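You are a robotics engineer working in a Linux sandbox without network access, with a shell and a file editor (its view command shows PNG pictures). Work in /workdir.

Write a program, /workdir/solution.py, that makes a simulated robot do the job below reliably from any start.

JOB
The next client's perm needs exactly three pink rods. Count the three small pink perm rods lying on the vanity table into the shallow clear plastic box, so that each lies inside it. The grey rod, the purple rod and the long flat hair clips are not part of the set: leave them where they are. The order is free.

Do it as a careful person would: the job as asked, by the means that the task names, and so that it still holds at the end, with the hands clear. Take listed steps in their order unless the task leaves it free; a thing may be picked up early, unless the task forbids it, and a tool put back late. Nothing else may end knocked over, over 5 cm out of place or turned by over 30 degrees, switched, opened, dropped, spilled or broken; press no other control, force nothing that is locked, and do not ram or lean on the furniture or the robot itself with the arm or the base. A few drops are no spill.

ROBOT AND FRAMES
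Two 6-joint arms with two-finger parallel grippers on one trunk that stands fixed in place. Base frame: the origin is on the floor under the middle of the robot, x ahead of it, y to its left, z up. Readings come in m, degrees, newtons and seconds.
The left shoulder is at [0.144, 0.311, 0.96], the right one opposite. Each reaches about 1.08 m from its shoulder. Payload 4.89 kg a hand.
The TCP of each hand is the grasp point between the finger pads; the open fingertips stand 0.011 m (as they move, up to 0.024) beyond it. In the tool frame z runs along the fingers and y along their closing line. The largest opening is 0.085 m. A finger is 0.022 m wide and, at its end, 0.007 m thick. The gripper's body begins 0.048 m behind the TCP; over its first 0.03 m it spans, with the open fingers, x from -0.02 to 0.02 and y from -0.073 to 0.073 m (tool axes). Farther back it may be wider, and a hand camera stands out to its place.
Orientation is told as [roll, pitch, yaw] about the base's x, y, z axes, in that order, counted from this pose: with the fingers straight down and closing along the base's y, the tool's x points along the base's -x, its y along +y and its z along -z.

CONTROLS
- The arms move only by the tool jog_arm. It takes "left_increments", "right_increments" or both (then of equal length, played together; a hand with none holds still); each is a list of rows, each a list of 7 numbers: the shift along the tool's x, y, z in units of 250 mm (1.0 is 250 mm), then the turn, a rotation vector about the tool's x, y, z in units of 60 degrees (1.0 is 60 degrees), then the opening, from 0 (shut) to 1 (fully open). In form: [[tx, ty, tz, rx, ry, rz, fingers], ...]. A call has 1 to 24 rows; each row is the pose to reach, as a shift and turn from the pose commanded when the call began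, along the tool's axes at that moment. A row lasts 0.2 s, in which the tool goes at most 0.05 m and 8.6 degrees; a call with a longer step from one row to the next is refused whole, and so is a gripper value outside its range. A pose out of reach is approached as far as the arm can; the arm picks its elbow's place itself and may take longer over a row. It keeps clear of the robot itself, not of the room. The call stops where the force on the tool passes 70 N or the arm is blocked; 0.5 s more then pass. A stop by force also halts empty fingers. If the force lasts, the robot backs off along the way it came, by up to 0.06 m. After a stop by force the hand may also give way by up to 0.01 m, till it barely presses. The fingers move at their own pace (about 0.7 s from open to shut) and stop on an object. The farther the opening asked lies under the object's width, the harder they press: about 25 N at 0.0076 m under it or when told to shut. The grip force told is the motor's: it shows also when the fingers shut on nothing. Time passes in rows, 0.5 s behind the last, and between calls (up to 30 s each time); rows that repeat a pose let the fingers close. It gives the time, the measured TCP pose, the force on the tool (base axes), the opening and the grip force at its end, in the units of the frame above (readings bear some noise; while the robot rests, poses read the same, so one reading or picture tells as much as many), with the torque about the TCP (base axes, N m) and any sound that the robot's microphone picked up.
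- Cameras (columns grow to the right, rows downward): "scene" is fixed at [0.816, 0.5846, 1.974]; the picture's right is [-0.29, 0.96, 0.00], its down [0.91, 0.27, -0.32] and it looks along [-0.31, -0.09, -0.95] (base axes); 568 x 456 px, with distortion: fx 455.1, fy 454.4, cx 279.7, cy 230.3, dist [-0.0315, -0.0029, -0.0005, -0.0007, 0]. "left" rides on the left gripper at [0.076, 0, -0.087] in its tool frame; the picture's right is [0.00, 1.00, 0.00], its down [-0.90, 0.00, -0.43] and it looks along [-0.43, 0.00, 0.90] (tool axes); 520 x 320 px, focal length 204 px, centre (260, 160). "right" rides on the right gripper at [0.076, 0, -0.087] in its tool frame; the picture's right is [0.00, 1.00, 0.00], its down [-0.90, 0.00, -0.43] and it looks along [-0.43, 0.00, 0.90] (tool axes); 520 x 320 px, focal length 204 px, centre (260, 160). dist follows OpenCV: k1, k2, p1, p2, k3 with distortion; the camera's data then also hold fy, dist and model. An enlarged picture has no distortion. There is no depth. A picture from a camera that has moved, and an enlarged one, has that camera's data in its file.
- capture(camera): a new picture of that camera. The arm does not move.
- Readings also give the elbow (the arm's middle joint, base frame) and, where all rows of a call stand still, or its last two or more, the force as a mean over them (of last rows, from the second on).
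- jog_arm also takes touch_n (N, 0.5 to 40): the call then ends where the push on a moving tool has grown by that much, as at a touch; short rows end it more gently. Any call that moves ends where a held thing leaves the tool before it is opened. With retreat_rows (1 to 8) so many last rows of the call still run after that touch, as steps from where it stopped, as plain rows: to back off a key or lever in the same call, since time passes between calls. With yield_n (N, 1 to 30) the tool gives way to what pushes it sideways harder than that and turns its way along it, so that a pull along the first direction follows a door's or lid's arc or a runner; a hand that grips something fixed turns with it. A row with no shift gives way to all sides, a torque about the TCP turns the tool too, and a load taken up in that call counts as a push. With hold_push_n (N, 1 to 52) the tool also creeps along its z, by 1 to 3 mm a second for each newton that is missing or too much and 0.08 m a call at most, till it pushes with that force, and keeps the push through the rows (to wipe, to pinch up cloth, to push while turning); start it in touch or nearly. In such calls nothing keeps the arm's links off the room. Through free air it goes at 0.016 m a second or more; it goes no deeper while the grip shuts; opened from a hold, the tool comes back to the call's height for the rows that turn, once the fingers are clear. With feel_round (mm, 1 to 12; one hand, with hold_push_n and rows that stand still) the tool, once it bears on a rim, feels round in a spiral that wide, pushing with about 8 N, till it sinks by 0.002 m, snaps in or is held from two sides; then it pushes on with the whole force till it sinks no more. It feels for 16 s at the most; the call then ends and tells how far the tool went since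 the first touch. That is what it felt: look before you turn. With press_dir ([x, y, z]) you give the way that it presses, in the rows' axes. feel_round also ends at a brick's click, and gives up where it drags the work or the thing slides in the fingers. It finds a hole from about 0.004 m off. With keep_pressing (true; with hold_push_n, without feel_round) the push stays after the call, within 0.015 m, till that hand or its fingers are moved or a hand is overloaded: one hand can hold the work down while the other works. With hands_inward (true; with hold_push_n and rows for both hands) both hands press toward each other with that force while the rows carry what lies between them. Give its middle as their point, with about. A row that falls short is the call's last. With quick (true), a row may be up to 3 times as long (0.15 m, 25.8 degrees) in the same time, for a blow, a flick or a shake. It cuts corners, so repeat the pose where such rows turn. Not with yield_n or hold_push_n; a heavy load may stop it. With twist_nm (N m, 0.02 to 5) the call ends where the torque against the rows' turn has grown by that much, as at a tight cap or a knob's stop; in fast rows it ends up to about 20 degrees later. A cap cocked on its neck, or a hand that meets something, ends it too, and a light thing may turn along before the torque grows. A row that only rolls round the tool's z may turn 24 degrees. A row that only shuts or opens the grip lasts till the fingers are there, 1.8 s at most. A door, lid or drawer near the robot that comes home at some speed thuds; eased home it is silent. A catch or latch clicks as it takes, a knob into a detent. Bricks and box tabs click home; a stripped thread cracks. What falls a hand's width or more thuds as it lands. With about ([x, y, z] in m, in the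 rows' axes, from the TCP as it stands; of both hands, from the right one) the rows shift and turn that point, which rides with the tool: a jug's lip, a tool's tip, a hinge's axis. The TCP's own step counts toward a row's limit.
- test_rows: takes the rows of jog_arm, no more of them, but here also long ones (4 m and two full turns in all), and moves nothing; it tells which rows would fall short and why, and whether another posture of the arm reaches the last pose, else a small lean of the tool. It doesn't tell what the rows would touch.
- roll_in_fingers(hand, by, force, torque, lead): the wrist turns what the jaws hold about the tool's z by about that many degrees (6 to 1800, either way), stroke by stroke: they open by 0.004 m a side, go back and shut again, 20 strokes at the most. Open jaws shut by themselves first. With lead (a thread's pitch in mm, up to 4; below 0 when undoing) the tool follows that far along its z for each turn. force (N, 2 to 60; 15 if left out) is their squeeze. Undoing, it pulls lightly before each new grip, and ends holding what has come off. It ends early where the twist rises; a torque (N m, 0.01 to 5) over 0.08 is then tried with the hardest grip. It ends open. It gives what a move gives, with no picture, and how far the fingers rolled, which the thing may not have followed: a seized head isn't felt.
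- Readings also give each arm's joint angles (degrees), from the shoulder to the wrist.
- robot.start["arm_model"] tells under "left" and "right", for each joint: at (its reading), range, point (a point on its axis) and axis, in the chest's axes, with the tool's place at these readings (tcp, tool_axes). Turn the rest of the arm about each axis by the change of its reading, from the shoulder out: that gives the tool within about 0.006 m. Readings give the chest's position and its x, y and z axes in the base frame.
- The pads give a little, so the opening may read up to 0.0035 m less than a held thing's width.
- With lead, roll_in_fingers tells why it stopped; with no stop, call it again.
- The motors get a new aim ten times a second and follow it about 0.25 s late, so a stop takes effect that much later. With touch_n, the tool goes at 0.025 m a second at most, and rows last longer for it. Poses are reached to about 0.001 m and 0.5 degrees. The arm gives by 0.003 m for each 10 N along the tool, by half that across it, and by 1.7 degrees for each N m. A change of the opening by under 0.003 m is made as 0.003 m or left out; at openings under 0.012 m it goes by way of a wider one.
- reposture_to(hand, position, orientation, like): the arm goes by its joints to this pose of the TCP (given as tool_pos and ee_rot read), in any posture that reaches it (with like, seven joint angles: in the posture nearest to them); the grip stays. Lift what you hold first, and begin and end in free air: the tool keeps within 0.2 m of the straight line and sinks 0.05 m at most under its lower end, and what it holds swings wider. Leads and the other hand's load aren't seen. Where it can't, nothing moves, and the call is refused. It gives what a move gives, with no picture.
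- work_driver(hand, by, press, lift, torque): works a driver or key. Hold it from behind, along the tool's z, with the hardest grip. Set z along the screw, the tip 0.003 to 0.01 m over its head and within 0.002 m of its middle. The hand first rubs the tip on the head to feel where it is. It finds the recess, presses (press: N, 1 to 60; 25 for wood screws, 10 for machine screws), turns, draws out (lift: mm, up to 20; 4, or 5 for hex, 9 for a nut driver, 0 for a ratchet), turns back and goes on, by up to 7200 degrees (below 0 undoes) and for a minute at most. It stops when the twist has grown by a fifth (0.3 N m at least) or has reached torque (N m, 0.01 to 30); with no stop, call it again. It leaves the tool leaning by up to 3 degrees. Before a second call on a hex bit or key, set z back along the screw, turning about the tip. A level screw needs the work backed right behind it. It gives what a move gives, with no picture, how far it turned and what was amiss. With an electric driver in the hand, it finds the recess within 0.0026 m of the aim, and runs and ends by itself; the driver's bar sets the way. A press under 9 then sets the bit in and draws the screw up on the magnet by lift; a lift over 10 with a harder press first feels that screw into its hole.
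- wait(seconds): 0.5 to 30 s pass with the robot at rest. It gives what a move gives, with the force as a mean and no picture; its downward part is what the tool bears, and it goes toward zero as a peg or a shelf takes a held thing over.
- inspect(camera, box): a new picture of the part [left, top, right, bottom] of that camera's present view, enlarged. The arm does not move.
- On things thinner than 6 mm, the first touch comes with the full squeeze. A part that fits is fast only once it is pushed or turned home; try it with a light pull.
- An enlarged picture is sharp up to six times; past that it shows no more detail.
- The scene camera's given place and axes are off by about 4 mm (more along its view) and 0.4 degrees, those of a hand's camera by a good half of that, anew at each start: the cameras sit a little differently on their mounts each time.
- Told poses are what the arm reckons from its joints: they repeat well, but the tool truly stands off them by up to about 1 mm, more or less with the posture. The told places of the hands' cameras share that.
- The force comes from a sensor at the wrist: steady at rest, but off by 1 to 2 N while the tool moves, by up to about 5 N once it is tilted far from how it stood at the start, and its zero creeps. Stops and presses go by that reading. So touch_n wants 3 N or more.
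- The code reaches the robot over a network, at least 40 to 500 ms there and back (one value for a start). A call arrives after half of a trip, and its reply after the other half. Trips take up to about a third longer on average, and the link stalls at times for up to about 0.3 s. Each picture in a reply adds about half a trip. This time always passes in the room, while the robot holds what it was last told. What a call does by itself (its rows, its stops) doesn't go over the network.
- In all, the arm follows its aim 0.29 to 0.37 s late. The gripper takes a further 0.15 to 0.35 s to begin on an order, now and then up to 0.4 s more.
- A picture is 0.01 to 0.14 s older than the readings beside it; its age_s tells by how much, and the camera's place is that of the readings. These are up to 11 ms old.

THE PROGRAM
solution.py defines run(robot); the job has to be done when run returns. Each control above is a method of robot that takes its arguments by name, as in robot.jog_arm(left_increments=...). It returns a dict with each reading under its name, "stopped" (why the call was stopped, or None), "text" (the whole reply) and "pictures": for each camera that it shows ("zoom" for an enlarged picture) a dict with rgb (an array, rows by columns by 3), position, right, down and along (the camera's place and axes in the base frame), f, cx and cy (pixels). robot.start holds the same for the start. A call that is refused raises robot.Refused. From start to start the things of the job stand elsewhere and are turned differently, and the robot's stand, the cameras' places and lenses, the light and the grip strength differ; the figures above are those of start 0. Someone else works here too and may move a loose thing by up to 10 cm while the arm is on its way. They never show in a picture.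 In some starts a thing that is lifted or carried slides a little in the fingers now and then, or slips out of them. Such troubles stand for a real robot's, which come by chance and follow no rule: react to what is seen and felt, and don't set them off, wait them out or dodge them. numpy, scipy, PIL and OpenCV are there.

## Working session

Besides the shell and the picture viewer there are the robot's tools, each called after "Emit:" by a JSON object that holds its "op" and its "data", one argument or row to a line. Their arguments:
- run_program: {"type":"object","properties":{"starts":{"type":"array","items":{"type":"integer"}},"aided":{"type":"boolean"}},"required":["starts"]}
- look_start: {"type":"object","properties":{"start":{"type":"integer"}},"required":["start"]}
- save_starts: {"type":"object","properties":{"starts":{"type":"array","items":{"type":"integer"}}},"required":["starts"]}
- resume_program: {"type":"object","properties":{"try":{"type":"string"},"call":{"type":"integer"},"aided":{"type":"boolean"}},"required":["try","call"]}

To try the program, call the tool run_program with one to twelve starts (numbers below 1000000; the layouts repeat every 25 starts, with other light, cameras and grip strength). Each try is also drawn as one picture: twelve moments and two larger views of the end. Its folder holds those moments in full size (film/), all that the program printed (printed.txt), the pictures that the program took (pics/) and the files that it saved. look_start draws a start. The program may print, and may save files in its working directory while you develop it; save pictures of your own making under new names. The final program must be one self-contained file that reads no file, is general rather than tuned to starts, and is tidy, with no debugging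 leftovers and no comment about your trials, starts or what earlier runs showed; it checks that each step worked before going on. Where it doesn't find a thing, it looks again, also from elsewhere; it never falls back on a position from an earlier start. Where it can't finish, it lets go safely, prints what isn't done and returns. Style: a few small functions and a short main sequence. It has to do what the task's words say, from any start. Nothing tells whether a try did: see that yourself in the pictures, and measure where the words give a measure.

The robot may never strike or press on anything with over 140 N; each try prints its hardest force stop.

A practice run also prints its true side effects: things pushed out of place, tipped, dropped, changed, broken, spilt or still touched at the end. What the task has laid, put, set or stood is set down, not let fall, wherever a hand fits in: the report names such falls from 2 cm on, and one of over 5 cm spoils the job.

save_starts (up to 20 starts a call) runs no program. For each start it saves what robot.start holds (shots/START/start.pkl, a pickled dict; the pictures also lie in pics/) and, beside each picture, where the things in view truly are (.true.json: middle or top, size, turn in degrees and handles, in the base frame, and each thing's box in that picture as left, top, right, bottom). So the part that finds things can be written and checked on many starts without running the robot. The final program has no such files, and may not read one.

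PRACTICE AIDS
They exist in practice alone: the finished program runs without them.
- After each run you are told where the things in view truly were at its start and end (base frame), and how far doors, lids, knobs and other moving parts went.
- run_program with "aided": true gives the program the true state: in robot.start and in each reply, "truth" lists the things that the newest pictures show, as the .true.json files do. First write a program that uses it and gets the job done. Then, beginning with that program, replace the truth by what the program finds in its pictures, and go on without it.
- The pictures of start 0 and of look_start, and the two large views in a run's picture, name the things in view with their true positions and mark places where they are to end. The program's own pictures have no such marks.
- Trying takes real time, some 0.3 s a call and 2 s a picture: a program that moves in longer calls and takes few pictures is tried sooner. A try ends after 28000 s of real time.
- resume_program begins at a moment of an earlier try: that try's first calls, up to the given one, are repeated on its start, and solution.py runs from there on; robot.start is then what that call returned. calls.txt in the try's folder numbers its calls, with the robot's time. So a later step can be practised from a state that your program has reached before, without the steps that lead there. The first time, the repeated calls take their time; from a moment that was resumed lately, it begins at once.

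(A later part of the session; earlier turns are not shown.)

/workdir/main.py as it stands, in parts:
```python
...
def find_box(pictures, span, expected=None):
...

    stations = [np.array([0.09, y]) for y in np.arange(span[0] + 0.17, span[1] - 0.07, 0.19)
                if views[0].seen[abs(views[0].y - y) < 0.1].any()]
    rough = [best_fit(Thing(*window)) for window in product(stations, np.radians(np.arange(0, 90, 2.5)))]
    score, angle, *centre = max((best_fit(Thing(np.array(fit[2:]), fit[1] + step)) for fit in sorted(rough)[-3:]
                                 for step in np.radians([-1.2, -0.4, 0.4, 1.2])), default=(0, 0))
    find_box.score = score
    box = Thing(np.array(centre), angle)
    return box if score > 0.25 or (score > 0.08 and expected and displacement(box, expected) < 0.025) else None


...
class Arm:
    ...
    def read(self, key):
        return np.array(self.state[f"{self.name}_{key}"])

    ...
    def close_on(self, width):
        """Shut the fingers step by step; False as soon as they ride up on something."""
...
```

```bash
cd /workdir && sed -n 330,640p main.py
```

```text
    return 0.024 - 0.057 + np.sqrt(0.057 ** 2 - (opening / 2 - 0.006) ** 2)


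def fingertips(opening):
    """The lowest corners of both fingers, in the tool's frame."""
    return np.array([[x, side * (opening / 2 + out), tip_reach(opening) - back]
                     for x, side, (out, back) in product((-0.011, 0.011), (-1, 1), ((0.007, 0), (0.014, 0.007)))])


def finger_balls(opening, side):
    """One finger and its linkage as rows of x, y, z, radius in the tool's frame."""
    y, z = opening / 2, tip_reach(opening)
    pad = [[x, y + out, z - back, radius] for x in (-0.006, 0.006)
           for out, back, radius in ((0.004, 0.004, 0.005), (0.007, 0.014, 0.007), (0.007, 0.028, 0.007))]
    knuckle = np.array([0, y + 0.024, z - 0.049, 0.009])
    crank = np.array([0, 0.058 + 0.07 * opening, -0.07 - 0.24 * opening, 0.009])
    linkage = [[0, y + 0.008, z - 0.045, 0.014], knuckle, (knuckle + crank) / 2, crank, [0, 0.02, -0.075, 0.021]]
    return np.array(pad + linkage) * [1, side, 1, 1]


BODY_BALLS = np.array([[0, 0, -0.135, 0.045], [0, 0, -0.18, 0.042], [0, 0, -0.242, 0.055],
                       [-0.043, 0, -0.1, 0.024], [0.082, 0, -0.1, 0.021]])
ROD_BALLS = np.array([[x, 0, 0, ROD_RADIUS] for x in np.linspace(-0.036, 0.036, 7)])


def hand_balls(*openings):
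    return np.vstack([BODY_BALLS] + [finger_balls(g, side) for g in openings for side in (-1, 1)])


def placed(balls, position, rotation):
    """Balls carried to an array of poses."""
    centres = position[..., None, :] + balls[:, :3] @ np.swapaxes(rotation, -1, -2)
    return np.concatenate([centres, np.broadcast_to(balls[:, 3:], centres.shape[:-1] + (1,))], -1)


def hide(picture, balls):
    """Blank out the outline of a group of balls in a picture."""
    directions = unit(np.array([d for d in product((-1, 0, 1), repeat=3) if any(d)]))
    surface = balls[:, None, :3] + (balls[:, None, 3:] + 0.003) * directions
    pixels = project(picture, surface.reshape(-1, 3)).clip(-5000, 5000).astype(np.int32)
    mask = cv2.fillConvexPoly(np.zeros(picture["rgb"].shape[:2], np.uint8), cv2.convexHull(pixels), 1)
    return {**picture, "rgb": np.where(mask[..., None] > 0, np.nan, picture["rgb"])}


def finger_offset(picture, position, rotation, opening):
    """How far the fingers seem to stand off the tool's middle: the camera's sideways error."""
    shifts = np.arange(-0.005, 0.005, 0.0002)
    across = opening / 2 + np.arange(-0.004, 0.018, 0.0002)
    along = tip_reach(opening) - np.arange(0.008, 0.03, 0.001)

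    def edges(side, shift):
        y, z = np.meshgrid(side * across + shift, along)
        points = position + np.dstack([0 * y + 0.011, y, z]) @ rotation.T
        return np.diff(np.median(np.nan_to_num(sample(picture, points)).mean(2), axis=0))

    return shifts[np.argmax([edges(-1, shift) @ edges(1, shift) for shift in shifts])]


class Arm:
    """One arm: its geometry, its moves and its camera. Poses are a position and a rotation."""

    def __init__(self, robot, name, frame):
        self.robot, self.name, self.frame, self.state = robot, name, frame, robot.start
        model = robot.start["arm_model"][name]
        point, axis = np.array(model["point"]), np.array(model["axis"])
        self.base = (point[0] + robot.start["chest position"] - frame.origin) @ frame.axes
        self.offset = (point[5] - point[0]) @ axis[1]
        self.length = np.linalg.norm(np.cross(point[3:5] - point[[1, 3]], axis[1]), axis=1).sum()
        self.wrist = abs((point[6] - point[5]) @ axis[5])
        self.tool = abs((model["tcp"] - point[5]) @ axis[6])
        self.opening = FULL_OPENING
        position, rotation = self.pose()
        self.home = self.base + 0.3 * unit((position - self.base) * [1, 1, 0]) + 0.16 * UP, rotation

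    def read(self, key):
        return np.array(self.state[f"{self.name}_{key}"])

    def pose(self):
        rotation = Rotation.from_euler("xyz", self.read("ee_rot"), degrees=True).as_matrix() @ DOWN
        return (self.read("tool_pos") - self.frame.origin) @ self.frame.axes, self.frame.axes.T @ rotation

    def links(self, position, pointing):
        """The way from the shoulder to the forearm's end, and the wrist link's direction."""
        wrist = position - self.tool * pointing - self.base
        radius = np.maximum(np.hypot(wrist[..., 0], wrist[..., 1]), abs(self.offset))
        heading = np.arctan2(wrist[..., 1], wrist[..., 0]) - np.arcsin(self.offset / radius)
        side = np.stack([-np.sin(heading), np.cos(heading), 0 * heading], -1)
        out = unit(np.cross(pointing, side))
        return wrist - self.wrist * out - self.offset * side, out

    def slack(self, position, pointing):
        return self.length - np.linalg.norm(self.links(position, pointing)[0], axis=-1)

    def roll(self, position, rotation):
        out = self.links(position, rotation[..., 2])[1]
        return np.arctan2(-dot(rotation[..., 1], out), -dot(rotation[..., 0], out))

    def forearm_balls(self, position, rotation):
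        span = self.links(position, rotation[..., 2])[0][..., None, :]
        centres = self.base + span * [[1, 1, 1], [0.8, 0.8, 1], [0.6, 0.6, 1]]
        return np.concatenate([centres, np.full(centres.shape[:-1] + (1,), 0.07)], -1)

    def strain(self, position, rotation):
        """The cost of poses near the end of the reach or of the wrist's roll; infinite beyond."""
        slack, roll = self.slack(position, rotation[..., 2]), abs(self.roll(position, rotation))
        cost = (np.maximum(0.025 - slack, 0) / 0.01) ** 2 + 0.5 * (roll / MAX_ROLL) ** 2
        return np.where((slack > MIN_SLACK) & (roll < MAX_ROLL), cost, np.inf)

    def drawn_in(self, position, pointing, slack):
        """Positions pulled toward the shoulder just far enough to leave that much slack."""
        for _ in range(4):
            short = np.maximum(slack - self.slack(position, pointing), 0)
            position = position - short[..., None] * unit((position - self.base) * [1, 1, 0])
        return position

    def follow(self, positions, rotations, **guard):
        """Run along a finely sampled path; False if a touch, a block or a slip ended it."""
        turns = Rotation.from_matrix(np.swapaxes(rotations[:-1], 1, 2) @ rotations[1:]).magnitude()
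        rows = np.cumsum(np.maximum(np.linalg.norm(np.diff(positions, axis=0), axis=1) / 0.035, turns / 0.12))
        marks = np.append(np.arange(0.4, rows[-1] - 0.3, 1), np.maximum(rows[-1] - [0.3, 0, 0], 0))
        picks = np.searchsorted(rows, marks) + 1
        for part in np.array_split(picks, (len(picks) + 23) // 24):
            position, rotation = self.pose()
            shifts = (positions[part] - position) @ rotation / 0.25
            turns = Rotation.from_matrix(rotation.T @ rotations[part]).as_rotvec(degrees=True) / 60
            if not self.jog(np.hstack([shifts, turns]), **guard):
                return False
        return np.linalg.norm(self.pose()[0] - positions[-1]) < 0.01

    def jog(self, rows, **guard):
        rows = [[*map(float, row), float(self.opening / FULL_OPENING)] for row in rows]
        try:
            self.state = self.robot.jog_arm(**{f"{self.name}_increments": rows}, **guard)
        except self.robot.Refused as refusal:
            print(f"A move of the {self.name} arm was refused: {refusal}")
            return False
        return not self.state["stopped"]

    def move(self, position, rotation, **guard):
        """Go straight to a pose, rolling the wrist the way that keeps it within its range."""
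        start, turned = self.pose()
        t = np.linspace(0, 1, 400)[:, None]
        pointing = unit(turned[:, 2] + t * (rotation[:, 2] - turned[:, 2]))
        positions = self.drawn_in(start + t * (position - start), pointing, MIN_SLACK / 2)
        roll = (1 - t) * self.roll(start, turned) + t * self.roll(position, rotation)
        out = self.links(positions, pointing)[1]
        x = -np.cos(roll) * out - np.sin(roll) * np.cross(out, pointing)
        return self.follow(positions, np.stack([x, np.cross(pointing, x), pointing], -1), **guard)

    def grip(self, opening):
        self.opening = opening
        self.jog(np.zeros((1, 6)))

    def close_on(self, width):
        """Shut the fingers step by step; False as soon as they ride up on something."""
        load = self.read("force")[2]
        for opening in np.append(np.arange(width, self.opening - 0.004, 0.007)[::-1], 0.0):
            self.grip(opening)
            if self.state["stopped"] or self.read("force")[2] > load + 14:
                return False
        return self.holds(width)

    def holds(self, width):
        return abs(self.read("opening") - width) < 0.006

    def tip_height(self):
        position, rotation = self.pose()
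        return position[2] + (fingertips(self.read("opening")) @ rotation[2]).min()

    def rise(self):
        """Lift the fingertips to the hovering height."""
        (position, rotation), way = self.pose(), HOVER - self.tip_height()
        return way < 0.005 or self.move(position + way * UP, rotation)

    def let_go(self, opening):
        """Open fingers that are shut on something, after setting it down where the hand is."""
        if self.opening == 0 and self.read("opening") > 0.004:
            (position, rotation), way = self.pose(), self.tip_height() - TIP_GAP
            if way > 0.003:
                self.move(position - way * UP, rotation, touch_n=5)
            self.grip(min(max(opening, self.read("opening") + 0.008), FULL_OPENING))

    def gate(self, position, rotation):
        """The place in front of the table's edge by which a pose over the table is entered."""
        gate = np.array([min(position[0] - 0.05, -0.03), position[1], max(position[2], 0.2)])
        return self.drawn_in(gate, rotation[:, 2], 0.02), rotation

    def withdraw(self):
        return self.pose()[0][2] > 0.19 or (self.rise() and self.move(*self.gate(*self.pose())))

    def enter(self, position, rotation):
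        return self.withdraw() and self.move(*self.gate(position, rotation)) and self.move(position, rotation)

    def park(self):
        """Take the empty hand off the table and out of the scene camera's line of sight."""
        return any(self.withdraw() and self.move(*self.home) for _ in range(2))

    def look(self):
        """A picture of the hand's camera, trued up on the fingers and with them blanked out."""
        picture = in_frame(self.robot.capture(camera=self.name)["pictures"][self.name], self.frame)
        (position, rotation), opening = self.pose(), self.read("opening")
        picture["position"] -= finger_offset(picture, position, rotation, opening) * rotation[:, 1]
        for side, part in product((-1, 1), (np.s_[:7], np.s_[6:])):
            picture = hide(picture, placed(finger_balls(opening, side)[part], position, rotation))
        return picture


# ---------------------------------------------------------------- planning

def rod_poses(places):
    """Poses of a rod's own frame from rows of x, y, z, direction, roll about its axis."""
    return places[..., :3], spin("z", places[..., 3]) @ spin("x", places[..., 4])


def tool_poses(grasp, places):
    position, rotation = rod_poses(places)
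    return position + rotation @ grasp.offset, rotation @ grasp.turn


def make_grasp(skew, pitch, roll, quarter_turns):
    """A grasp in the rod's frame, by its sides (even quarter turns) or by its ends (odd).

    With skew, the closing fingers swing the rod round by that angle. If they also lean,
    one pad meets the rod above its axis and may ride up on it.
    """
    by_ends = quarter_turns % 2 == 1
    turn = spin("x", roll) @ spin("y", pitch) @ spin("z", quarter_turns * np.pi / 2) @ DOWN
    width = ROD_LENGTH if by_ends else 2 * ROD_RADIUS
    opening = FULL_OPENING if by_ends else min(0.034 + 0.06 * abs(skew), FULL_OPENING)
    height = TIP_GAP - min((fingertips(g) @ turn[2]).min() for g in (width, (width + opening) / 2, opening))
    pad = np.array([[x, 0, tip_reach(width) - back] for x in np.linspace(-0.011, 0.011, 12)
                    for back in np.linspace(0, 0.012, 7)]) @ turn.T
    touching = np.average(pad, axis=0, weights=np.exp(-((pad[:, 2] + height - ROD_RADIUS) / 0.003) ** 2))
    offset = np.array([-touching[0], -touching[1], height - ROD_RADIUS])
    above_axis = height + (fingertips((width + opening) / 2)[::2] @ turn[2]).max() - ROD_RADIUS
    ride = min(np.arctan2(np.tan(abs(skew)), np.tan(abs(pitch))), np.arcsin(np.clip(above_axis / ROD_RADIUS, 0, 1)))
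    cost = ((np.arccos(-turn[2, 2]) / 0.35) ** 2 + (skew / 0.35) ** 2 + (ride / 0.2) ** 2
            + (4 if by_ends else (roll / 0.2) ** 2))
    return Grasp(skew, roll, 0.9 if by_ends else 0.28, turn, offset, width, opening, cost)


def all_grasps():
    leans = np.radians([0, 8, 15, 21, 27, 32, 36, 40, 44, 48])
    leans = np.append(leans, -leans[1:])
    skews, rolls = np.radians(np.arange(-48, 49, 8)), np.radians([-7, 0, 7])
    sides = [make_grasp(skew, pitch, roll, turns) for skew, pitch, roll, turns in product(skews, leans, rolls, (0, 2))
             if roll == 0 or abs(skew) < 0.2]
    return sides + [make_grasp(0.0, 0.0, lean, turns) for lean, turns in product(leans, (1, 3))]


class Obstacles:
    """What the hand must keep clear of, as layers of footprints that each have a height."""

    def __init__(self, view, box, rods, taken):
        self.view = view
        level = np.clip(128 + 100 * view.bright, 0, 255).astype(np.uint8)
        uneven = cv2.absdiff(level, cv2.medianBlur(level, 41)) > 10
        things = view.seen & (~view.bare | uneven) & (view.x > 0.015) & ~view.within(box, BOX_HALF + 0.012)
        things = cv2.morphologyEx(things.astype(np.uint8), cv2.MORPH_CLOSE, disc(0.009))
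        labels = cv2.connectedComponents(cv2.morphologyEx(things, cv2.MORPH_OPEN, disc(0.045)))[1]
        bulky = np.isin(labels, labels[(labels > 0) & (view.x > CLUTTER_DEPTH)]) & (view.x > 0.12)
        things &= ~view.within(taken, [ROD_LENGTH / 2 + 0.008, ROD_RADIUS + 0.008])
        low = cv2.morphologyEx(things, cv2.MORPH_OPEN, disc(0.006)) > 0
        for rod in rods:
            low |= view.within(rod, [ROD_LENGTH / 2, ROD_RADIUS])
        walls = view.within(box, BOX_HALF + 0.002) & ~view.within(box, BOX_HALF - 0.003)
        self.layers = [(self.distances(low), 0.018, 0.008), (self.distances(walls), BOX_HEIGHT, 0.012),
                       (self.distances(bulky | (view.x > CLUTTER_DEPTH)), 0.09, 0.011),
                       (self.distances(view.x > CLUTTER_DEPTH + 0.03), 0.19, 0.01),
                       (self.distances(self.cabinets(view, box)), 2.0, 0.02)]

    @staticmethod
    def cabinets(view, box):
        """The ground behind the cabinets' front line, from the first orange or unseen stretch outward."""
        suspect = ~view.seen | ((view.red > 0.45) & (view.blue < -0.33))
        suspect = suspect[DEPTHS > CLUTTER_DEPTH + 0.02].mean(0) > 0.5
        y = view.y[0]
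        first = y[suspect & (y < box.centre[1] - 0.25)].max(initial=y[0])
        last = y[suspect & (y > box.centre[1] + 0.25)].min(initial=y[-1])
        return (view.x > CABINET_DEPTH) & ((view.y < first + 0.02) | (view.y > last - 0.02))

    @staticmethod
    def distances(mask):
        outer, inner = (cv2.distanceTransform(m.astype(np.uint8), cv2.DIST_L2, 5) for m in (~mask, mask))
        return np.clip((outer - inner) * CELL, -1, 1)

    def cost(self, balls):
        """Grows as the balls (last two axes) come within each layer's margin."""
        cells = np.rint((balls[..., :2] - self.view.xy[0, 0]) / CELL).astype(int)
        i, j = np.moveaxis(cells.clip(0, np.array(self.view.x.shape) - 1), -1, 0)
        total = 0
        for distances, height, margin in self.layers:
            beside, above = distances[i, j], balls[..., 2] - height
            gap = np.where((beside > 0) & (above > 0), np.hypot(beside, above), np.maximum(beside, above))
            total = total + ((np.clip(margin + balls[..., 3] - gap, 0, 0.05) / 0.005) ** 2).sum(-1)
        return total


def pose_cost(arm, obstacles, balls, position, rotation):
    """The cost of tool poses, with the balls that ride on the tool."""
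    balls = np.concatenate([placed(balls, position, rotation), arm.forearm_balls(position, rotation)], -2)
    body = balls[..., :len(BODY_BALLS), :]
    scrapes = (body[..., 2] - body[..., 3] < 0.012).any(-1)
    return np.where(scrapes, np.inf, obstacles.cost(balls) + arm.strain(position, rotation))


def grasp_place(grasp, rod, height=0.0):
    return np.array([*rod.centre, ROD_RADIUS + height, rod.angle + grasp.skew, 0.0])


def held_rod(grasp):
```

```bash
cd /workdir && sed -n 640,1000p main.py
```

```text
def held_rod(grasp):
    """The rod's balls in the tool's frame."""
    return placed(ROD_BALLS, -grasp.turn.T @ grasp.offset, grasp.turn.T)


def release_opening(grasp):
    return min(grasp.width + 0.011, FULL_OPENING)


def at_height(grasp, places, floor):
    """The places, with the rod as low as it and the fingertips can go over that floor."""
    tips = grasp.offset + fingertips(release_opening(grasp)) @ grasp.turn.T
    lowest = np.minimum((spin("x", places[..., 4])[..., 2, :] @ tips.T).min(-1), -ROD_RADIUS)
    return np.concatenate([places[..., :2], (floor - lowest)[..., None], places[..., 3:]], -1)


def carry_path(grasp, start, goal, samples):
    """Places of the rod, level and low, from start to goal by way of the lane."""
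    way = goal[1] - start[1]
    via = [LANE_DEPTH, start[1] + np.sign(way) * min(2 * max(LANE_DEPTH - start[0], 0), abs(way) / 2)]
    corners = np.array([start[:2], via if abs(way) > 0.13 else start[:2], goal[:2]])
    run = np.append(0, np.cumsum(np.linalg.norm(np.diff(corners, axis=0), axis=1) + 1e-6))
    t = np.linspace(0, 1, samples)
    places = start + t[:, None] * (goal - start)
    places[:, :2] = np.transpose([np.interp(t * run[-1], run, corners[:, k]) for k in (0, 1)])
    return at_height(grasp, places, HOVER)


def plan_spot(arm, grasp, start, box, obstacles, noise):
    """The best place in the box for a rod held at start: (cost, place)."""
    rolls = [r for r in np.radians(np.arange(-48, 49, 8)) if abs(grasp.roll + r) < grasp.max_roll]
    directions = start[3] + (box.angle + np.radians(np.arange(0, 360, 15)) - start[3] + np.pi) % (2 * np.pi) - np.pi
    grid = np.array(list(product(np.linspace(-0.06, 0.06, 9), np.linspace(-0.026, 0.026, 5), [0], directions, rolls)))
    ends = abs(grid[:, :2]) + abs(spin("z", grid[:, 3] - box.angle)[:, :2, 0]) * ROD_LENGTH / 2
    places = np.hstack([from_local(box, grid[:, :2]), grid[:, 2:]])[(ends < BOX_HALF - 0.012).all(1)]
    places = at_height(grasp, places, BOX_FLOOR + TIP_GAP)
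    position, rotation = tool_poses(grasp, places)
    balls = np.vstack([hand_balls(release_opening(grasp)), held_rod(grasp)])
    costs = (pose_cost(arm, obstacles, balls, position, rotation)
             + 0.5 * (np.arccos(np.clip(-rotation[:, 2, 2], -1, 1)) / 0.35) ** 2
             + (np.maximum(0.045 - places[:, 0], 0) / 0.03) ** 2
             + ((places[:, 2] - BOX_FLOOR - ROD_RADIUS) / 0.006) ** 2
             + 0.2 * abs(places[:, 3] - start[3]) + 2 * np.linalg.norm(places[:, :2] - start[:2], axis=1)
             + 0.6 * abs(np.sin(2 * (places[:, 3] - box.angle))) + noise(len(places)))
    best = np.inf, None
    for k in np.argsort(costs)[:40]:
        if costs[k] >= best[0]:
            break
        poses = tool_poses(grasp, carry_path(grasp, start, places[k], 25))
        if (abs(np.diff(arm.roll(*poses))) < 1).all():
            total = costs[k] + pose_cost(arm, obstacles, balls, *poses).mean()
            best = min(best, (total, places[k]), key=lambda option: option[0])
    return best


def plan_move(arms, grasps, rod, box, obstacles, noise):
    """The arm and the grasp that take this rod into the box most safely, or None."""
    best = MAX_COST, None
    for arm in arms:
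        costs = noise(len(grasps))
        for k, grasp in enumerate(grasps):
            position, rotation = tool_poses(grasp, grasp_place(grasp, rod))
            costs[k] += grasp.cost + arm.strain(position + HOVER * UP, rotation) / 2
            if costs[k] < best[0]:
                balls = np.vstack([hand_balls(grasp.opening, (grasp.opening + grasp.width) / 2), held_rod(grasp)])
                costs[k] += pose_cost(arm, obstacles, balls, position, rotation)
        for rank, k in enumerate(np.argsort(costs)[:120]):
            if costs[k] >= best[0] or (rank > 20 and best[1] and best[1][0] is arm):
                break
            start = grasp_place(grasps[k], rod)
            total = costs[k] + plan_spot(arm, grasps[k], start, box, obstacles, noise)[0]
            best = min(best, (total, (arm, grasps[k])), key=lambda option: option[0])
    plan_move.cost = best[0]
    return best[1]


# ---------------------------------------------------------------- the job

class Job:
    def __init__(self, robot, frame):
        self.robot, self.frame = robot, frame
        self.arms = [Arm(robot, name, frame) for name in ("left", "right")]
        self.grasps = all_grasps()
        self.span = None                    # the stretch of the table that is within reach
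        self.misses = []                    # where an attempt has failed
        self.random = np.random.default_rng(0)

    def begin(self):
        """Clear the scene camera's view and measure the table."""
        for arm in self.arms:
            arm.park()
        reach = [arm.base[1] + side * np.sqrt(max(ARM_REACH ** 2 - arm.base[0] ** 2, 0))
                 for arm in self.arms for side in (-1, 1)]
        self.span = table_span(View([self.scene_picture()], 0.0, (min(reach), max(reach))))
        log("span", np.array(self.span) * 1e3)

    def missed(self, rod):
        return sum(apart(rod, miss) < 0.03 for miss in self.misses)

    def noise(self, rod, tries=0):
        """Random extra costs, so that a plan that has failed is not simply repeated."""
        return lambda count: self.random.random(count) * (3 * self.missed(rod) + tries)

    def scene_picture(self):
        return in_frame(self.robot.capture(camera="scene")["pictures"]["scene"], self.frame)

    def scene_survey(self, span):
        """What the scene camera finds, with enlarged pictures along that stretch of the table."""
        whole = self.scene_picture()
        pictures, size = [whole], whole["rgb"].shape[1::-1]
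        for y in np.arange(span[0] + 0.17, span[1] + 0.1, 0.33):
            middle = project(whole, np.array([[0.1, y + step, 0] for step in (-0.13, 0, 0.13)]))
            if ((middle > 0) & (middle < size)).all(1).any():
                corners = project(whole, np.array(list(product((-0.1, 0.28), (y - 0.19, y + 0.19), [0]))))
                part = [int(v) for v in np.clip([corners.min(0), corners.max(0)], 0, size).ravel()]
                with suppress(self.robot.Refused):
                    zoom = self.robot.inspect(camera="scene", box=part)["pictures"]["zoom"]
                    pictures.append(in_frame(zoom, self.frame))
        view, box = View(pictures, ROD_RADIUS, span), find_box(pictures, span)
        return Survey(view, box, find_rods(view, box))

    def close_looks(self, view):
        """Pictures by the hands' cameras all along the bare table, each with its stretch."""
        bare = view.bare[(DEPTHS > 0.02) & (DEPTHS < 0.12)].mean(0) > 0.5
        stations = view.y[0][bare][::int(0.1 / CELL)][1:-1:2]
        for arm in self.arms:
            arm.opening = FULL_OPENING
            for y in stations:
                position = np.array([0.02, y, 0.2])
                nearest = max(self.arms, key=lambda other: other.slack(position, -UP))
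                if nearest is arm and arm.slack(position, -UP) > -0.15:
                    if arm.move(arm.drawn_in(position, -UP, 0.03), DOWN):
                        yield arm.look(), y + np.array([-0.3, 0.3])
            arm.park()

    def survey(self):
        """Find the box and the pink rods; what the scene camera misses is sought with the hands."""
        view, box, rods = self.scene_survey(self.span)
        log("survey", box, rods, find_box.score)
        if box is None or len(rods) < RODS_WANTED:
            for picture, span in self.close_looks(view):
                box = box or find_box([picture], span)
                rods = merged(rods, find_rods(View([picture], ROD_RADIUS, span), box))
                log("close look", span * 1e3, box, rods)
        return Survey(view, box, rods)

    def approach(self, arm, grasp, rod):
        """Hover over the rod and find it again from close by, or from higher up; None if it is not there."""
        arm.opening = grasp.opening
        for go, height in ((arm.enter, HOVER), (arm.move, HOVER + 0.05)):
            if not go(*tool_poses(grasp, grasp_place(grasp, rod, height))):
                break
            near = find_rods(View([arm.look()], ROD_RADIUS, rod.centre[1] + np.array([-0.15, 0.15])))
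            seen = min(near, key=lambda other: apart(other, rod), default=None)
            if seen and apart(seen, rod) < 0.028 and abs(line_angle(seen.angle - rod.angle)) < 0.2:
                return Thing(seen.centre, rod.angle + line_angle(seen.angle - rod.angle))
            log("rod not where it was", rod, near)
        return None

    def pick(self, arm, grasp, rod, floor):
        """Go down gently, grasp the rod and lift it; True if it is held."""
        hover, goal = (tool_poses(grasp, grasp_place(grasp, rod, height)) for height in (0.025, floor))
        if not np.isfinite(arm.strain(*hover) + arm.strain(*goal)) or not arm.move(*hover):
            log("strain")
            return False
        if not arm.move(*goal, touch_n=6) and arm.pose()[0][2] > goal[0][2] + 0.002:
            log("early touch", arm.pose()[0] - goal[0], arm.state["stopped"])
            return False
        log.error = arm.pose()[0] - goal[0]
        held = arm.close_on(grasp.width)
        log("grasp", arm.name, "err", log.error * 1e3, "open", float(arm.read("opening")), arm.read("force"), "seen", rod)
        if not held:
            arm.grip(grasp.opening)
            return False
        return arm.rise() and arm.holds(grasp.width)

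    def carry(self, arm, grasp, start, goal):
        return arm.follow(*tool_poses(grasp, carry_path(grasp, start, goal, 400))) and arm.holds(grasp.width)

    def set_down(self, arm, grasp, place):
        """Lower the rod and let go; False, with the rod lifted again, if it meets something early."""
        position, rotation = tool_poses(grasp, place)
        arm.move(position, rotation, touch_n=5)
        log("down", (arm.pose()[0] - position) * 1e3, arm.state["stopped"], arm.read("opening"), arm.read("force"))
        if arm.holds(grasp.width) and arm.pose()[0][2] > position[2] + 0.008:
            arm.move(*tool_poses(grasp, at_height(grasp, place, HOVER)))
            return False
        arm.grip(release_opening(grasp))
        return True

    def check_box(self, arm, grasp, survey, scene_error):
        """The survey brought up to date from over the box, or by the scene camera if the box is not there."""
        view, expected, rods = survey
        span = expected.centre[1] + np.array([-0.265, 0.265])
        picture = hide(arm.look(), placed(held_rod(grasp), *arm.pose()))
        box = find_box([picture], span, expected)
        log("box", expected, box, find_box.score)
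        if box is None:
            _, box, rods = shifted(self.scene_survey(span), -scene_error)
            log("scene box", box, find_box.score, rods)
            rods = [rod for rod in rods if np.linalg.norm(rod.centre - arm.pose()[0][:2]) > 0.04]
        return Survey(view, box, merged(rods, find_rods(View([picture], ROD_RADIUS, span), box)))

    def deliver(self, arm, grasp, rod, survey, scene_error):
        """Carry the held rod to the box and lay it in; failing that, carry it back."""
        survey = shifted(survey, -scene_error)
        origin = place = grasp_place(grasp, rod)
        for tries in range(4):
            box = survey.box
            goal = box and plan_spot(arm, grasp, place, box, Obstacles(*survey, rod), self.noise(rod, tries))[1]
            if goal is None:
                break
            if not self.carry(arm, grasp, place, goal):
                log("carry ended", arm.state["stopped"], arm.read("opening"))
                return False
            log("spot", to_local(box, goal[:2]) * 1e3, np.degrees([line_angle(goal[3] - box.angle), goal[4]]))
            place, survey = goal, self.check_box(arm, grasp, survey, scene_error)
            if survey.box and displacement(survey.box, box) < 0.009:
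                if self.set_down(arm, grasp, place):
                    return True
                survey.rods.append(Thing(place[:2], place[3]))      # something lies there
        self.carry(arm, grasp, place, origin)
        return False

    def attempt(self, arm, grasp, rod, rest):
        """One go at taking a rod into the box. It ends with the hand empty and parked."""
        floor = BOX_FLOOR * covers(rest.box, BOX_HALF, rod.centre)
        seen = self.approach(arm, grasp, rod)
        if not (seen and self.pick(arm, grasp, seen, floor)
                and self.deliver(arm, grasp, seen, rest, rod.centre - seen.centre)):
            self.misses.append(rod)
            arm.let_go(release_opening(grasp))
        arm.park()

    def move_one(self, survey):
        """Go for the farthest rod that has given the least trouble; False if none can be moved."""
        def order(rod):
            return self.missed(rod), -min(np.linalg.norm(rod.centre - arm.base[:2]) for arm in self.arms)

        for rod in sorted((rod for rod in survey.rods if not lies_in(survey.box, rod)), key=order):
            rest = survey._replace(rods=[other for other in survey.rods if other is not rod])
            plan = plan_move(self.arms, self.grasps, rod, survey.box, Obstacles(*rest, rod), self.noise(rod))
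            if plan:
                log("plan", rod, plan[0].name, "skew/lean/roll", np.degrees([plan[1].skew, np.arccos(-plan[1].turn[2, 2]), plan[1].roll]), plan[1].width, plan_move.cost)
                self.attempt(*plan, rod, rest)
                return True
        return False


def count_in_box(survey):
    return sum(lies_in(survey.box, rod) for rod in survey.rods) if survey.box else 0


def locate_table(robot):
    for name in ("scene", "left", "right"):
        frame = (find_table(robot.start["pictures"][name])
                 or find_table(robot.capture(camera=name)["pictures"][name]))
        if frame:
            return frame
    return None


def run(robot):
    frame = locate_table(robot)
    if frame is None:
        print("Not done: the table was not found; no rod was moved.")
        return
    job = Job(robot, frame)
    job.begin()
    survey = job.survey()
    for _ in range(MAX_ROUNDS):
        if survey.box is None or count_in_box(survey) >= RODS_WANTED or not job.move_one(survey):
            break
        survey = job.survey()
    if survey.box is None:
        print("Not done: the clear box was not found.")
    elif count_in_box(survey) != RODS_WANTED:
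        print(f"Not done: {count_in_box(survey)} pink rods were seen in the box instead of {RODS_WANTED}.")
    else:
        print("Done: three pink rods lie in the box.")
```

```bash
cd /workdir && cat > mkfinal.py <<'EOF'
import re
s = open('main.py').read()
def rep(a, b):
    global s
    assert s.count(a) == 1, (a, s.count(a))
    s = s.replace(a, b)
lines = [l for l in s.split('\n') if not re.match(r'\s*(log\(|log\.error|find_box\.score =|plan_move\.cost =)', l)]
s = '\n'.join(lines)
rep('''        held = arm.close_on(grasp.width)
        if not held:
''', '''        if not arm.close_on(grasp.width):
''')
open('solution.py', 'w').write(s)
EOF
sed -i 's/return box if score > 0.25 or/return box if score > 0.27 or/' main.py && python3 mkfinal.py && python3 -c "import solution" && awk 'length>120' solution.py; grep -n "log\b\|open(" solution.py; python3 -m pyflakes solution.py 2>&1 | head; wc -l solution.py; sed -n '/^class Job/,$p' solution.py
```

```text
168:        logs = np.log(np.nan_to_num(rgb) + 15)
python3.13: No module named pyflakes
902 solution.py
class Job:
    def __init__(self, robot, frame):
        self.robot, self.frame = robot, frame
        self.arms = [Arm(robot, name, frame) for name in ("left", "right")]
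        self.grasps = all_grasps()
        self.span = None                    # the stretch of the table that is within reach
        self.misses = []                    # where an attempt has failed
        self.random = np.random.default_rng(0)

    def begin(self):
        """Clear the scene camera's view and measure the table."""
        for arm in self.arms:
            arm.park()
        reach = [arm.base[1] + side * np.sqrt(max(ARM_REACH ** 2 - arm.base[0] ** 2, 0))
                 for arm in self.arms for side in (-1, 1)]
        self.span = table_span(View([self.scene_picture()], 0.0, (min(reach), max(reach))))

    def missed(self, rod):
        return sum(apart(rod, miss) < 0.03 for miss in self.misses)

    def noise(self, rod, tries=0):
        """Random extra costs, so that a plan that has failed is not simply repeated."""
        return lambda count: self.random.random(count) * (3 * self.missed(rod) + tries)

    def scene_picture(self):
        return in_frame(self.robot.capture(camera="scene")["pictures"]["scene"], self.frame)

    def scene_survey(self, span):
        """What the scene camera finds, with enlarged pictures along that stretch of the table."""
        whole = self.scene_picture()
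        pictures, size = [whole], whole["rgb"].shape[1::-1]
        for y in np.arange(span[0] + 0.17, span[1] + 0.1, 0.33):
            middle = project(whole, np.array([[0.1, y + step, 0] for step in (-0.13, 0, 0.13)]))
            if ((middle > 0) & (middle < size)).all(1).any():
                corners = project(whole, np.array(list(product((-0.1, 0.28), (y - 0.19, y + 0.19), [0]))))
                part = [int(v) for v in np.clip([corners.min(0), corners.max(0)], 0, size).ravel()]
                with suppress(self.robot.Refused):
                    zoom = self.robot.inspect(camera="scene", box=part)["pictures"]["zoom"]
                    pictures.append(in_frame(zoom, self.frame))
        view, box = View(pictures, ROD_RADIUS, span), find_box(pictures, span)
        return Survey(view, box, find_rods(view, box))

    def close_looks(self, view):
        """Pictures by the hands' cameras all along the bare table, each with its stretch."""
        bare = view.bare[(DEPTHS > 0.02) & (DEPTHS < 0.12)].mean(0) > 0.5
        stations = view.y[0][bare][::int(0.1 / CELL)][1:-1:2]
        for arm in self.arms:
            arm.opening = FULL_OPENING
            for y in stations:
                position = np.array([0.02, y, 0.2])
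                nearest = max(self.arms, key=lambda other: other.slack(position, -UP))
                if nearest is arm and arm.slack(position, -UP) > -0.15:
                    if arm.move(arm.drawn_in(position, -UP, 0.03), DOWN):
                        yield arm.look(), y + np.array([-0.3, 0.3])
            arm.park()

    def survey(self):
        """Find the box and the pink rods; what the scene camera misses is sought with the hands."""
        view, box, rods = self.scene_survey(self.span)
        if box is None or len(rods) < RODS_WANTED:
            for picture, span in self.close_looks(view):
                box = box or find_box([picture], span)
                rods = merged(rods, find_rods(View([picture], ROD_RADIUS, span), box))
        return Survey(view, box, rods)

    def approach(self, arm, grasp, rod):
        """Hover over the rod and find it again from close by, or from higher up; None if it is not there."""
        arm.opening = grasp.opening
        for go, height in ((arm.enter, HOVER), (arm.move, HOVER + 0.05)):
            if not go(*tool_poses(grasp, grasp_place(grasp, rod, height))):
                break
            near = find_rods(View([arm.look()], ROD_RADIUS, rod.centre[1] + np.array([-0.15, 0.15])))
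            seen = min(near, key=lambda other: apart(other, rod), default=None)
            if seen and apart(seen, rod) < 0.028 and abs(line_angle(seen.angle - rod.angle)) < 0.2:
                return Thing(seen.centre, rod.angle + line_angle(seen.angle - rod.angle))
        return None

    def pick(self, arm, grasp, rod, floor):
        """Go down gently, grasp the rod and lift it; True if it is held."""
        hover, goal = (tool_poses(grasp, grasp_place(grasp, rod, height)) for height in (0.025, floor))
        if not np.isfinite(arm.strain(*hover) + arm.strain(*goal)) or not arm.move(*hover):
            return False
        if not arm.move(*goal, touch_n=6) and arm.pose()[0][2] > goal[0][2] + 0.002:
            return False
        if not arm.close_on(grasp.width):
            arm.grip(grasp.opening)
            return False
        return arm.rise() and arm.holds(grasp.width)

    def carry(self, arm, grasp, start, goal):
        return arm.follow(*tool_poses(grasp, carry_path(grasp, start, goal, 400))) and arm.holds(grasp.width)

    def set_down(self, arm, grasp, place):
        """Lower the rod and let go; False, with the rod lifted again, if it meets something early."""
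        position, rotation = tool_poses(grasp, place)
        arm.move(position, rotation, touch_n=5)
        if arm.holds(grasp.width) and arm.pose()[0][2] > position[2] + 0.008:
            arm.move(*tool_poses(grasp, at_height(grasp, place, HOVER)))
            return False
        arm.grip(release_opening(grasp))
        return True

    def check_box(self, arm, grasp, survey, scene_error):
        """The survey brought up to date from over the box, or by the scene camera if the box is not there."""
        view, expected, rods = survey
        span = expected.centre[1] + np.array([-0.265, 0.265])
        picture = hide(arm.look(), placed(held_rod(grasp), *arm.pose()))
        box = find_box([picture], span, expected)
        if box is None:
            _, box, rods = shifted(self.scene_survey(span), -scene_error)
            rods = [rod for rod in rods if np.linalg.norm(rod.centre - arm.pose()[0][:2]) > 0.04]
        return Survey(view, box, merged(rods, find_rods(View([picture], ROD_RADIUS, span), box)))

    def deliver(self, arm, grasp, rod, survey, scene_error):
        """Carry the held rod to the box and lay it in; failing that, carry it back."""
        survey = shifted(survey, -scene_error)
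        origin = place = grasp_place(grasp, rod)
        for tries in range(4):
            box = survey.box
            goal = box and plan_spot(arm, grasp, place, box, Obstacles(*survey, rod), self.noise(rod, tries))[1]
            if goal is None:
                break
            if not self.carry(arm, grasp, place, goal):
                return False
            place, survey = goal, self.check_box(arm, grasp, survey, scene_error)
            if survey.box and displacement(survey.box, box) < 0.009:
                if self.set_down(arm, grasp, place):
                    return True
                survey.rods.append(Thing(place[:2], place[3]))      # something lies there
        self.carry(arm, grasp, place, origin)
        return False

    def attempt(self, arm, grasp, rod, rest):
        """One go at taking a rod into the box. It ends with the hand empty and parked."""
        floor = BOX_FLOOR * covers(rest.box, BOX_HALF, rod.centre)
        seen = self.approach(arm, grasp, rod)
        if not (seen and self.pick(arm, grasp, seen, floor)
                and self.deliver(arm, grasp, seen, rest, rod.centre - seen.centre)):
            self.misses.append(rod)
            arm.let_go(release_opening(grasp))
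        arm.park()

    def move_one(self, survey):
        """Go for the farthest rod that has given the least trouble; False if none can be moved."""
        def order(rod):
            return self.missed(rod), -min(np.linalg.norm(rod.centre - arm.base[:2]) for arm in self.arms)

        for rod in sorted((rod for rod in survey.rods if not lies_in(survey.box, rod)), key=order):
            rest = survey._replace(rods=[other for other in survey.rods if other is not rod])
            plan = plan_move(self.arms, self.grasps, rod, survey.box, Obstacles(*rest, rod), self.noise(rod))
            if plan:
                self.attempt(*plan, rod, rest)
                return True
        return False


def count_in_box(survey):
    return sum(lies_in(survey.box, rod) for rod in survey.rods) if survey.box else 0


def locate_table(robot):
    for name in ("scene", "left", "right"):
        frame = (find_table(robot.start["pictures"][name])
                 or find_table(robot.capture(camera=name)["pictures"][name]))
        if frame:
            return frame
    return None


def run(robot):
    frame = locate_table(robot)
    if frame is None:
        print("Not done: the table was not found; no rod was moved.")
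        return
    job = Job(robot, frame)
    job.begin()
    survey = job.survey()
    for _ in range(MAX_ROUNDS):
        if survey.box is None or count_in_box(survey) >= RODS_WANTED or not job.move_one(survey):
            break
        survey = job.survey()
    if survey.box is None:
        print("Not done: the clear box was not found.")
    elif count_in_box(survey) != RODS_WANTED:
        print(f"Not done: {count_in_box(survey)} pink rods were seen in the box instead of {RODS_WANTED}.")
    else:
        print("Done: three pink rods lie in the box.")
```

```bash
cd /workdir && cat sumlog.sh; ls runs | tail -5; grep -h "survey" runs/*01[1-5]*/*/log.txt 2>/dev/null | head -5; ls runs/$(ls runs | tail -1)
```

```text
#!/bin/bash
# unusual lines of the logs of a run
for d in runs/$1_*; do echo "== $d"; python3 - $d/log.txt <<'P'
import sys,re
for l in open(sys.argv[1]):
    l=l.rstrip()
    if ' survey ' in l and l.count('(')==4: continue
    if ' spot ' in l: continue
    if ' box ' in l and 'None' not in l and 'scene' not in l: continue
    m=re.search(r'down \[(\S+) (\S+) (\S+)\] None (\S+)',l)
    if m and abs(float(m[3]))<1.2 and float(m[4])>.01: continue
    m=re.search(r'grasp \w+ err \[(\S+) (\S+) (\S+)\] open (\S+) \[(\S+) (\S+) (\S+)\]',l)
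    if m and abs(float(m[3]))<1.2 and (abs(float(m[4])-.014)<.0011 or abs(float(m[4])-.08)<.001) and abs(float(m[7]))<3: continue
    if ' plan ' in l and float(l.split()[-1])<6: continue
    print(l[:135])
P
done
014_start186
014_start188
015_start176
015_start178
015_start190
calls.txt
film
film.png
log.txt
pics
printed.txt
rec.pkl
solution.py
```

```bash
cd /workdir && for k in " box " " survey "; do grep -h "$k" runs/01[1-4]_*/log.txt | grep -v scene | awk '{print $NF}' | sort -n | awk -v k="$k" '{a[NR]=$1} END{print k, NR, a[1], a[int(NR*.1)], a[int(NR*.5)], a[NR]}'; done; grep -h "close look" runs/01[1-5]_*/log.txt | cut -c1-160 | head -20
python3 - <<'EOF'
import ast,sys
src=open('solution.py').read()
t=ast.parse(src)
names=set()
for n in ast.walk(t):
    if isinstance(n,(ast.FunctionDef,ast.ClassDef)): names.add(n.name)
    if isinstance(n,ast.Name) and isinstance(n.ctx,ast.Store): names.add(n.id)
    if isinstance(n,ast.Attribute) and isinstance(n.ctx,ast.Store): names.add(n.attr)
    if isinstance(n,ast.arg): names.add(n.arg)
used={n.id for n in ast.walk(t) if isinstance(n,ast.Name) and isinstance(n.ctx,ast.Load)}|{n.attr for n in ast.walk(t) if isinstance(n,ast.Attribute) and isinstance(n.ctx,ast.Load)}
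print("unused:",sorted(names-used))
EOF
```

```text
 box  109 0.05665 0.1054 0.2612 0.4879
 survey  142 0.1918 0.3186 0.4532 0.6096
[70] close look [-133.4 466.6] (0.084,0.564,0) [(0.040,0.546,16) (0.146,0.564,-60) (0.172,0.138,-64)]
[72] close look [64.6 664.6] (0.084,0.564,0) [(0.146,0.564,-60) (0.172,0.138,-64) (0.041,0.549,16)]
[74] close look [265.6 865.6] (0.084,0.564,0) [(0.172,0.138,-64) (0.041,0.547,15) (0.095,0.580,-0) (0.150,0.563,-61)]
[76] close look [480.1 1080.1] (0.084,0.564,0) [(0.172,0.138,-64) (0.041,0.544,15) (0.145,0.565,-59) (0.084,0.578,-3)]
[78] close look [678.1 1278.1] (0.084,0.564,0) [(0.172,0.138,-64) (0.041,0.544,15) (0.145,0.565,-59) (0.084,0.578,-3)]
[80] close look [876.1 1476.1] (0.084,0.564,0) [(0.172,0.138,-64) (0.041,0.544,15) (0.145,0.565,-59) (0.084,0.578,-3)]
[83] close look [-331.4 268.6] (0.084,0.564,0) [(0.172,0.138,-64) (0.041,0.544,15) (0.145,0.565,-59) (0.084,0.578,-3)]
[85] close look [451.3 1051.3] None []
[88] close look [-538.7 61.3] None []
[90] close look [-340.7 259.3] None []
[92] close look [-142.7 457.3] None []
[94] close look [55.3 655.3] None [(0.069,0.597,31) (0.089,0.562,30) (0.173,0.128,-57)]
[96] close look [253.3 853.3] (0.071,0.579,-59) [(0.173,0.128,-57) (0.067,0.591,31) (0.087,0.557,30)]
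[82] close look [-278.7 321.3] None []
[84] close look [-80.7 519.3] None [(0.086,0.342,-12)]
[86] close look [129.3 729.3] (0.076,0.569,0) [(0.063,0.566,-0) (0.084,0.344,-14) (0.165,0.171,-67)]
[88] close look [342.3 942.3] (0.076,0.569,0) [(0.165,0.171,-67) (0.063,0.566,-1) (0.075,0.350,-8)]
[90] close look [540.3 1140.3] (0.076,0.569,0) [(0.165,0.171,-67) (0.075,0.350,-8) (0.063,0.564,-4) (0.143,0.575,89)]
[92] close look [738.3 1338.3] (0.076,0.569,0) [(0.165,0.171,-67) (0.075,0.350,-8) (0.063,0.564,-4) (0.143,0.575,89)]
[94] close look [936.3 1536.3] (0.076,0.569,0) [(0.165,0.171,-67) (0.075,0.350,-8) (0.063,0.564,-4) (0.143,0.575,89)]
unused: ['_', '__init__']
```

```bash
cd /workdir && grep " survey " runs/01[124]_*/log.txt | awk '{print $NF, $1}' | sort -n | head -12; echo; grep " survey " runs/01[35]_*/log.txt | awk '{print $NF, $1, $3}' | sort -n | head -12; grep -h " box " runs/01[24]_*/log.txt | awk '{print $NF}' | sort -n | tr '\n' ' '
```

```text
0.1918 runs/011_start151/log.txt:[48]
0.1973 runs/011_start151/log.txt:[68]
0.2791 runs/011_start154/log.txt:[8]
0.2837 runs/011_start157/log.txt:[68]
0.285 runs/011_start154/log.txt:[32]
0.2887 runs/011_start157/log.txt:[28]
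0.2928 runs/011_start157/log.txt:[48]
0.2929 runs/011_start157/log.txt:[8]
0.2967 runs/011_start154/log.txt:[92]
0.2973 runs/011_start154/log.txt:[52]
0.2974 runs/011_start151/log.txt:[8]
0.2987 runs/011_start151/log.txt:[28]

0.4251 runs/015_start190/log.txt:[71] (0.083,0.585,-60)
0.4262 runs/015_start190/log.txt:[22] (0.083,0.495,-42)
0.4268 runs/015_start190/log.txt:[131] (0.083,0.585,-60)
0.4273 runs/015_start190/log.txt:[9] (0.083,0.585,-60)
0.4275 runs/015_start190/log.txt:[94] None
0.4291 runs/015_start190/log.txt:[48] (0.083,0.585,-60)
0.4394 runs/013_start165/log.txt:[63] (0.073,0.578,-60)
0.4407 runs/013_start165/log.txt:[128] (0.073,0.578,-60)
0.443 runs/013_start165/log.txt:[45] (0.073,0.578,-60)
0.444 runs/013_start165/log.txt:[83] None
0.4457 runs/013_start165/log.txt:[108] (0.073,0.578,-60)
0.4465 runs/013_start165/log.txt:[9] (0.073,0.578,-60)
0.1599 0.1904 0.1916 0.1982 0.2038 0.2158 0.2179 0.2187 0.223 0.2262 0.2338 0.235 0.2368 0.2374 0.2479 0.2667 0.2671 0.2721 0.2819 0.2844 0.2882 0.2924 0.2958 0.2978 0.3019 0.3099 0.3109 0.3118 0.3129 0.313 0.3156 0.3302 0.3371 0.3373 0.3426 0.3441 0.345 0.3516 0.354 0.3572 0.3675 0.3751 0.3769 0.3799 0.3822 0.3885 0.3908 0.4006 0.4063 0.4252 0.426 0.4374 0.4449 0.4879 
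```

```bash
cd /workdir && grep " survey " runs/01[24]_*/log.txt | awk '{print $NF, $1}' | sort -n | head -5; cp solution.py final_candidate.py; md5sum solution.py
```

```text
0.381 runs/012_start172/log.txt:[10]
0.4077 runs/012_start172/log.txt:[76]
0.4085 runs/012_start172/log.txt:[32]
0.4165 runs/012_start172/log.txt:[54]
0.4293 runs/012_start166/log.txt:[8]
9f8e07c3ffa85bfdd704b5c720681f83  solution.py
```

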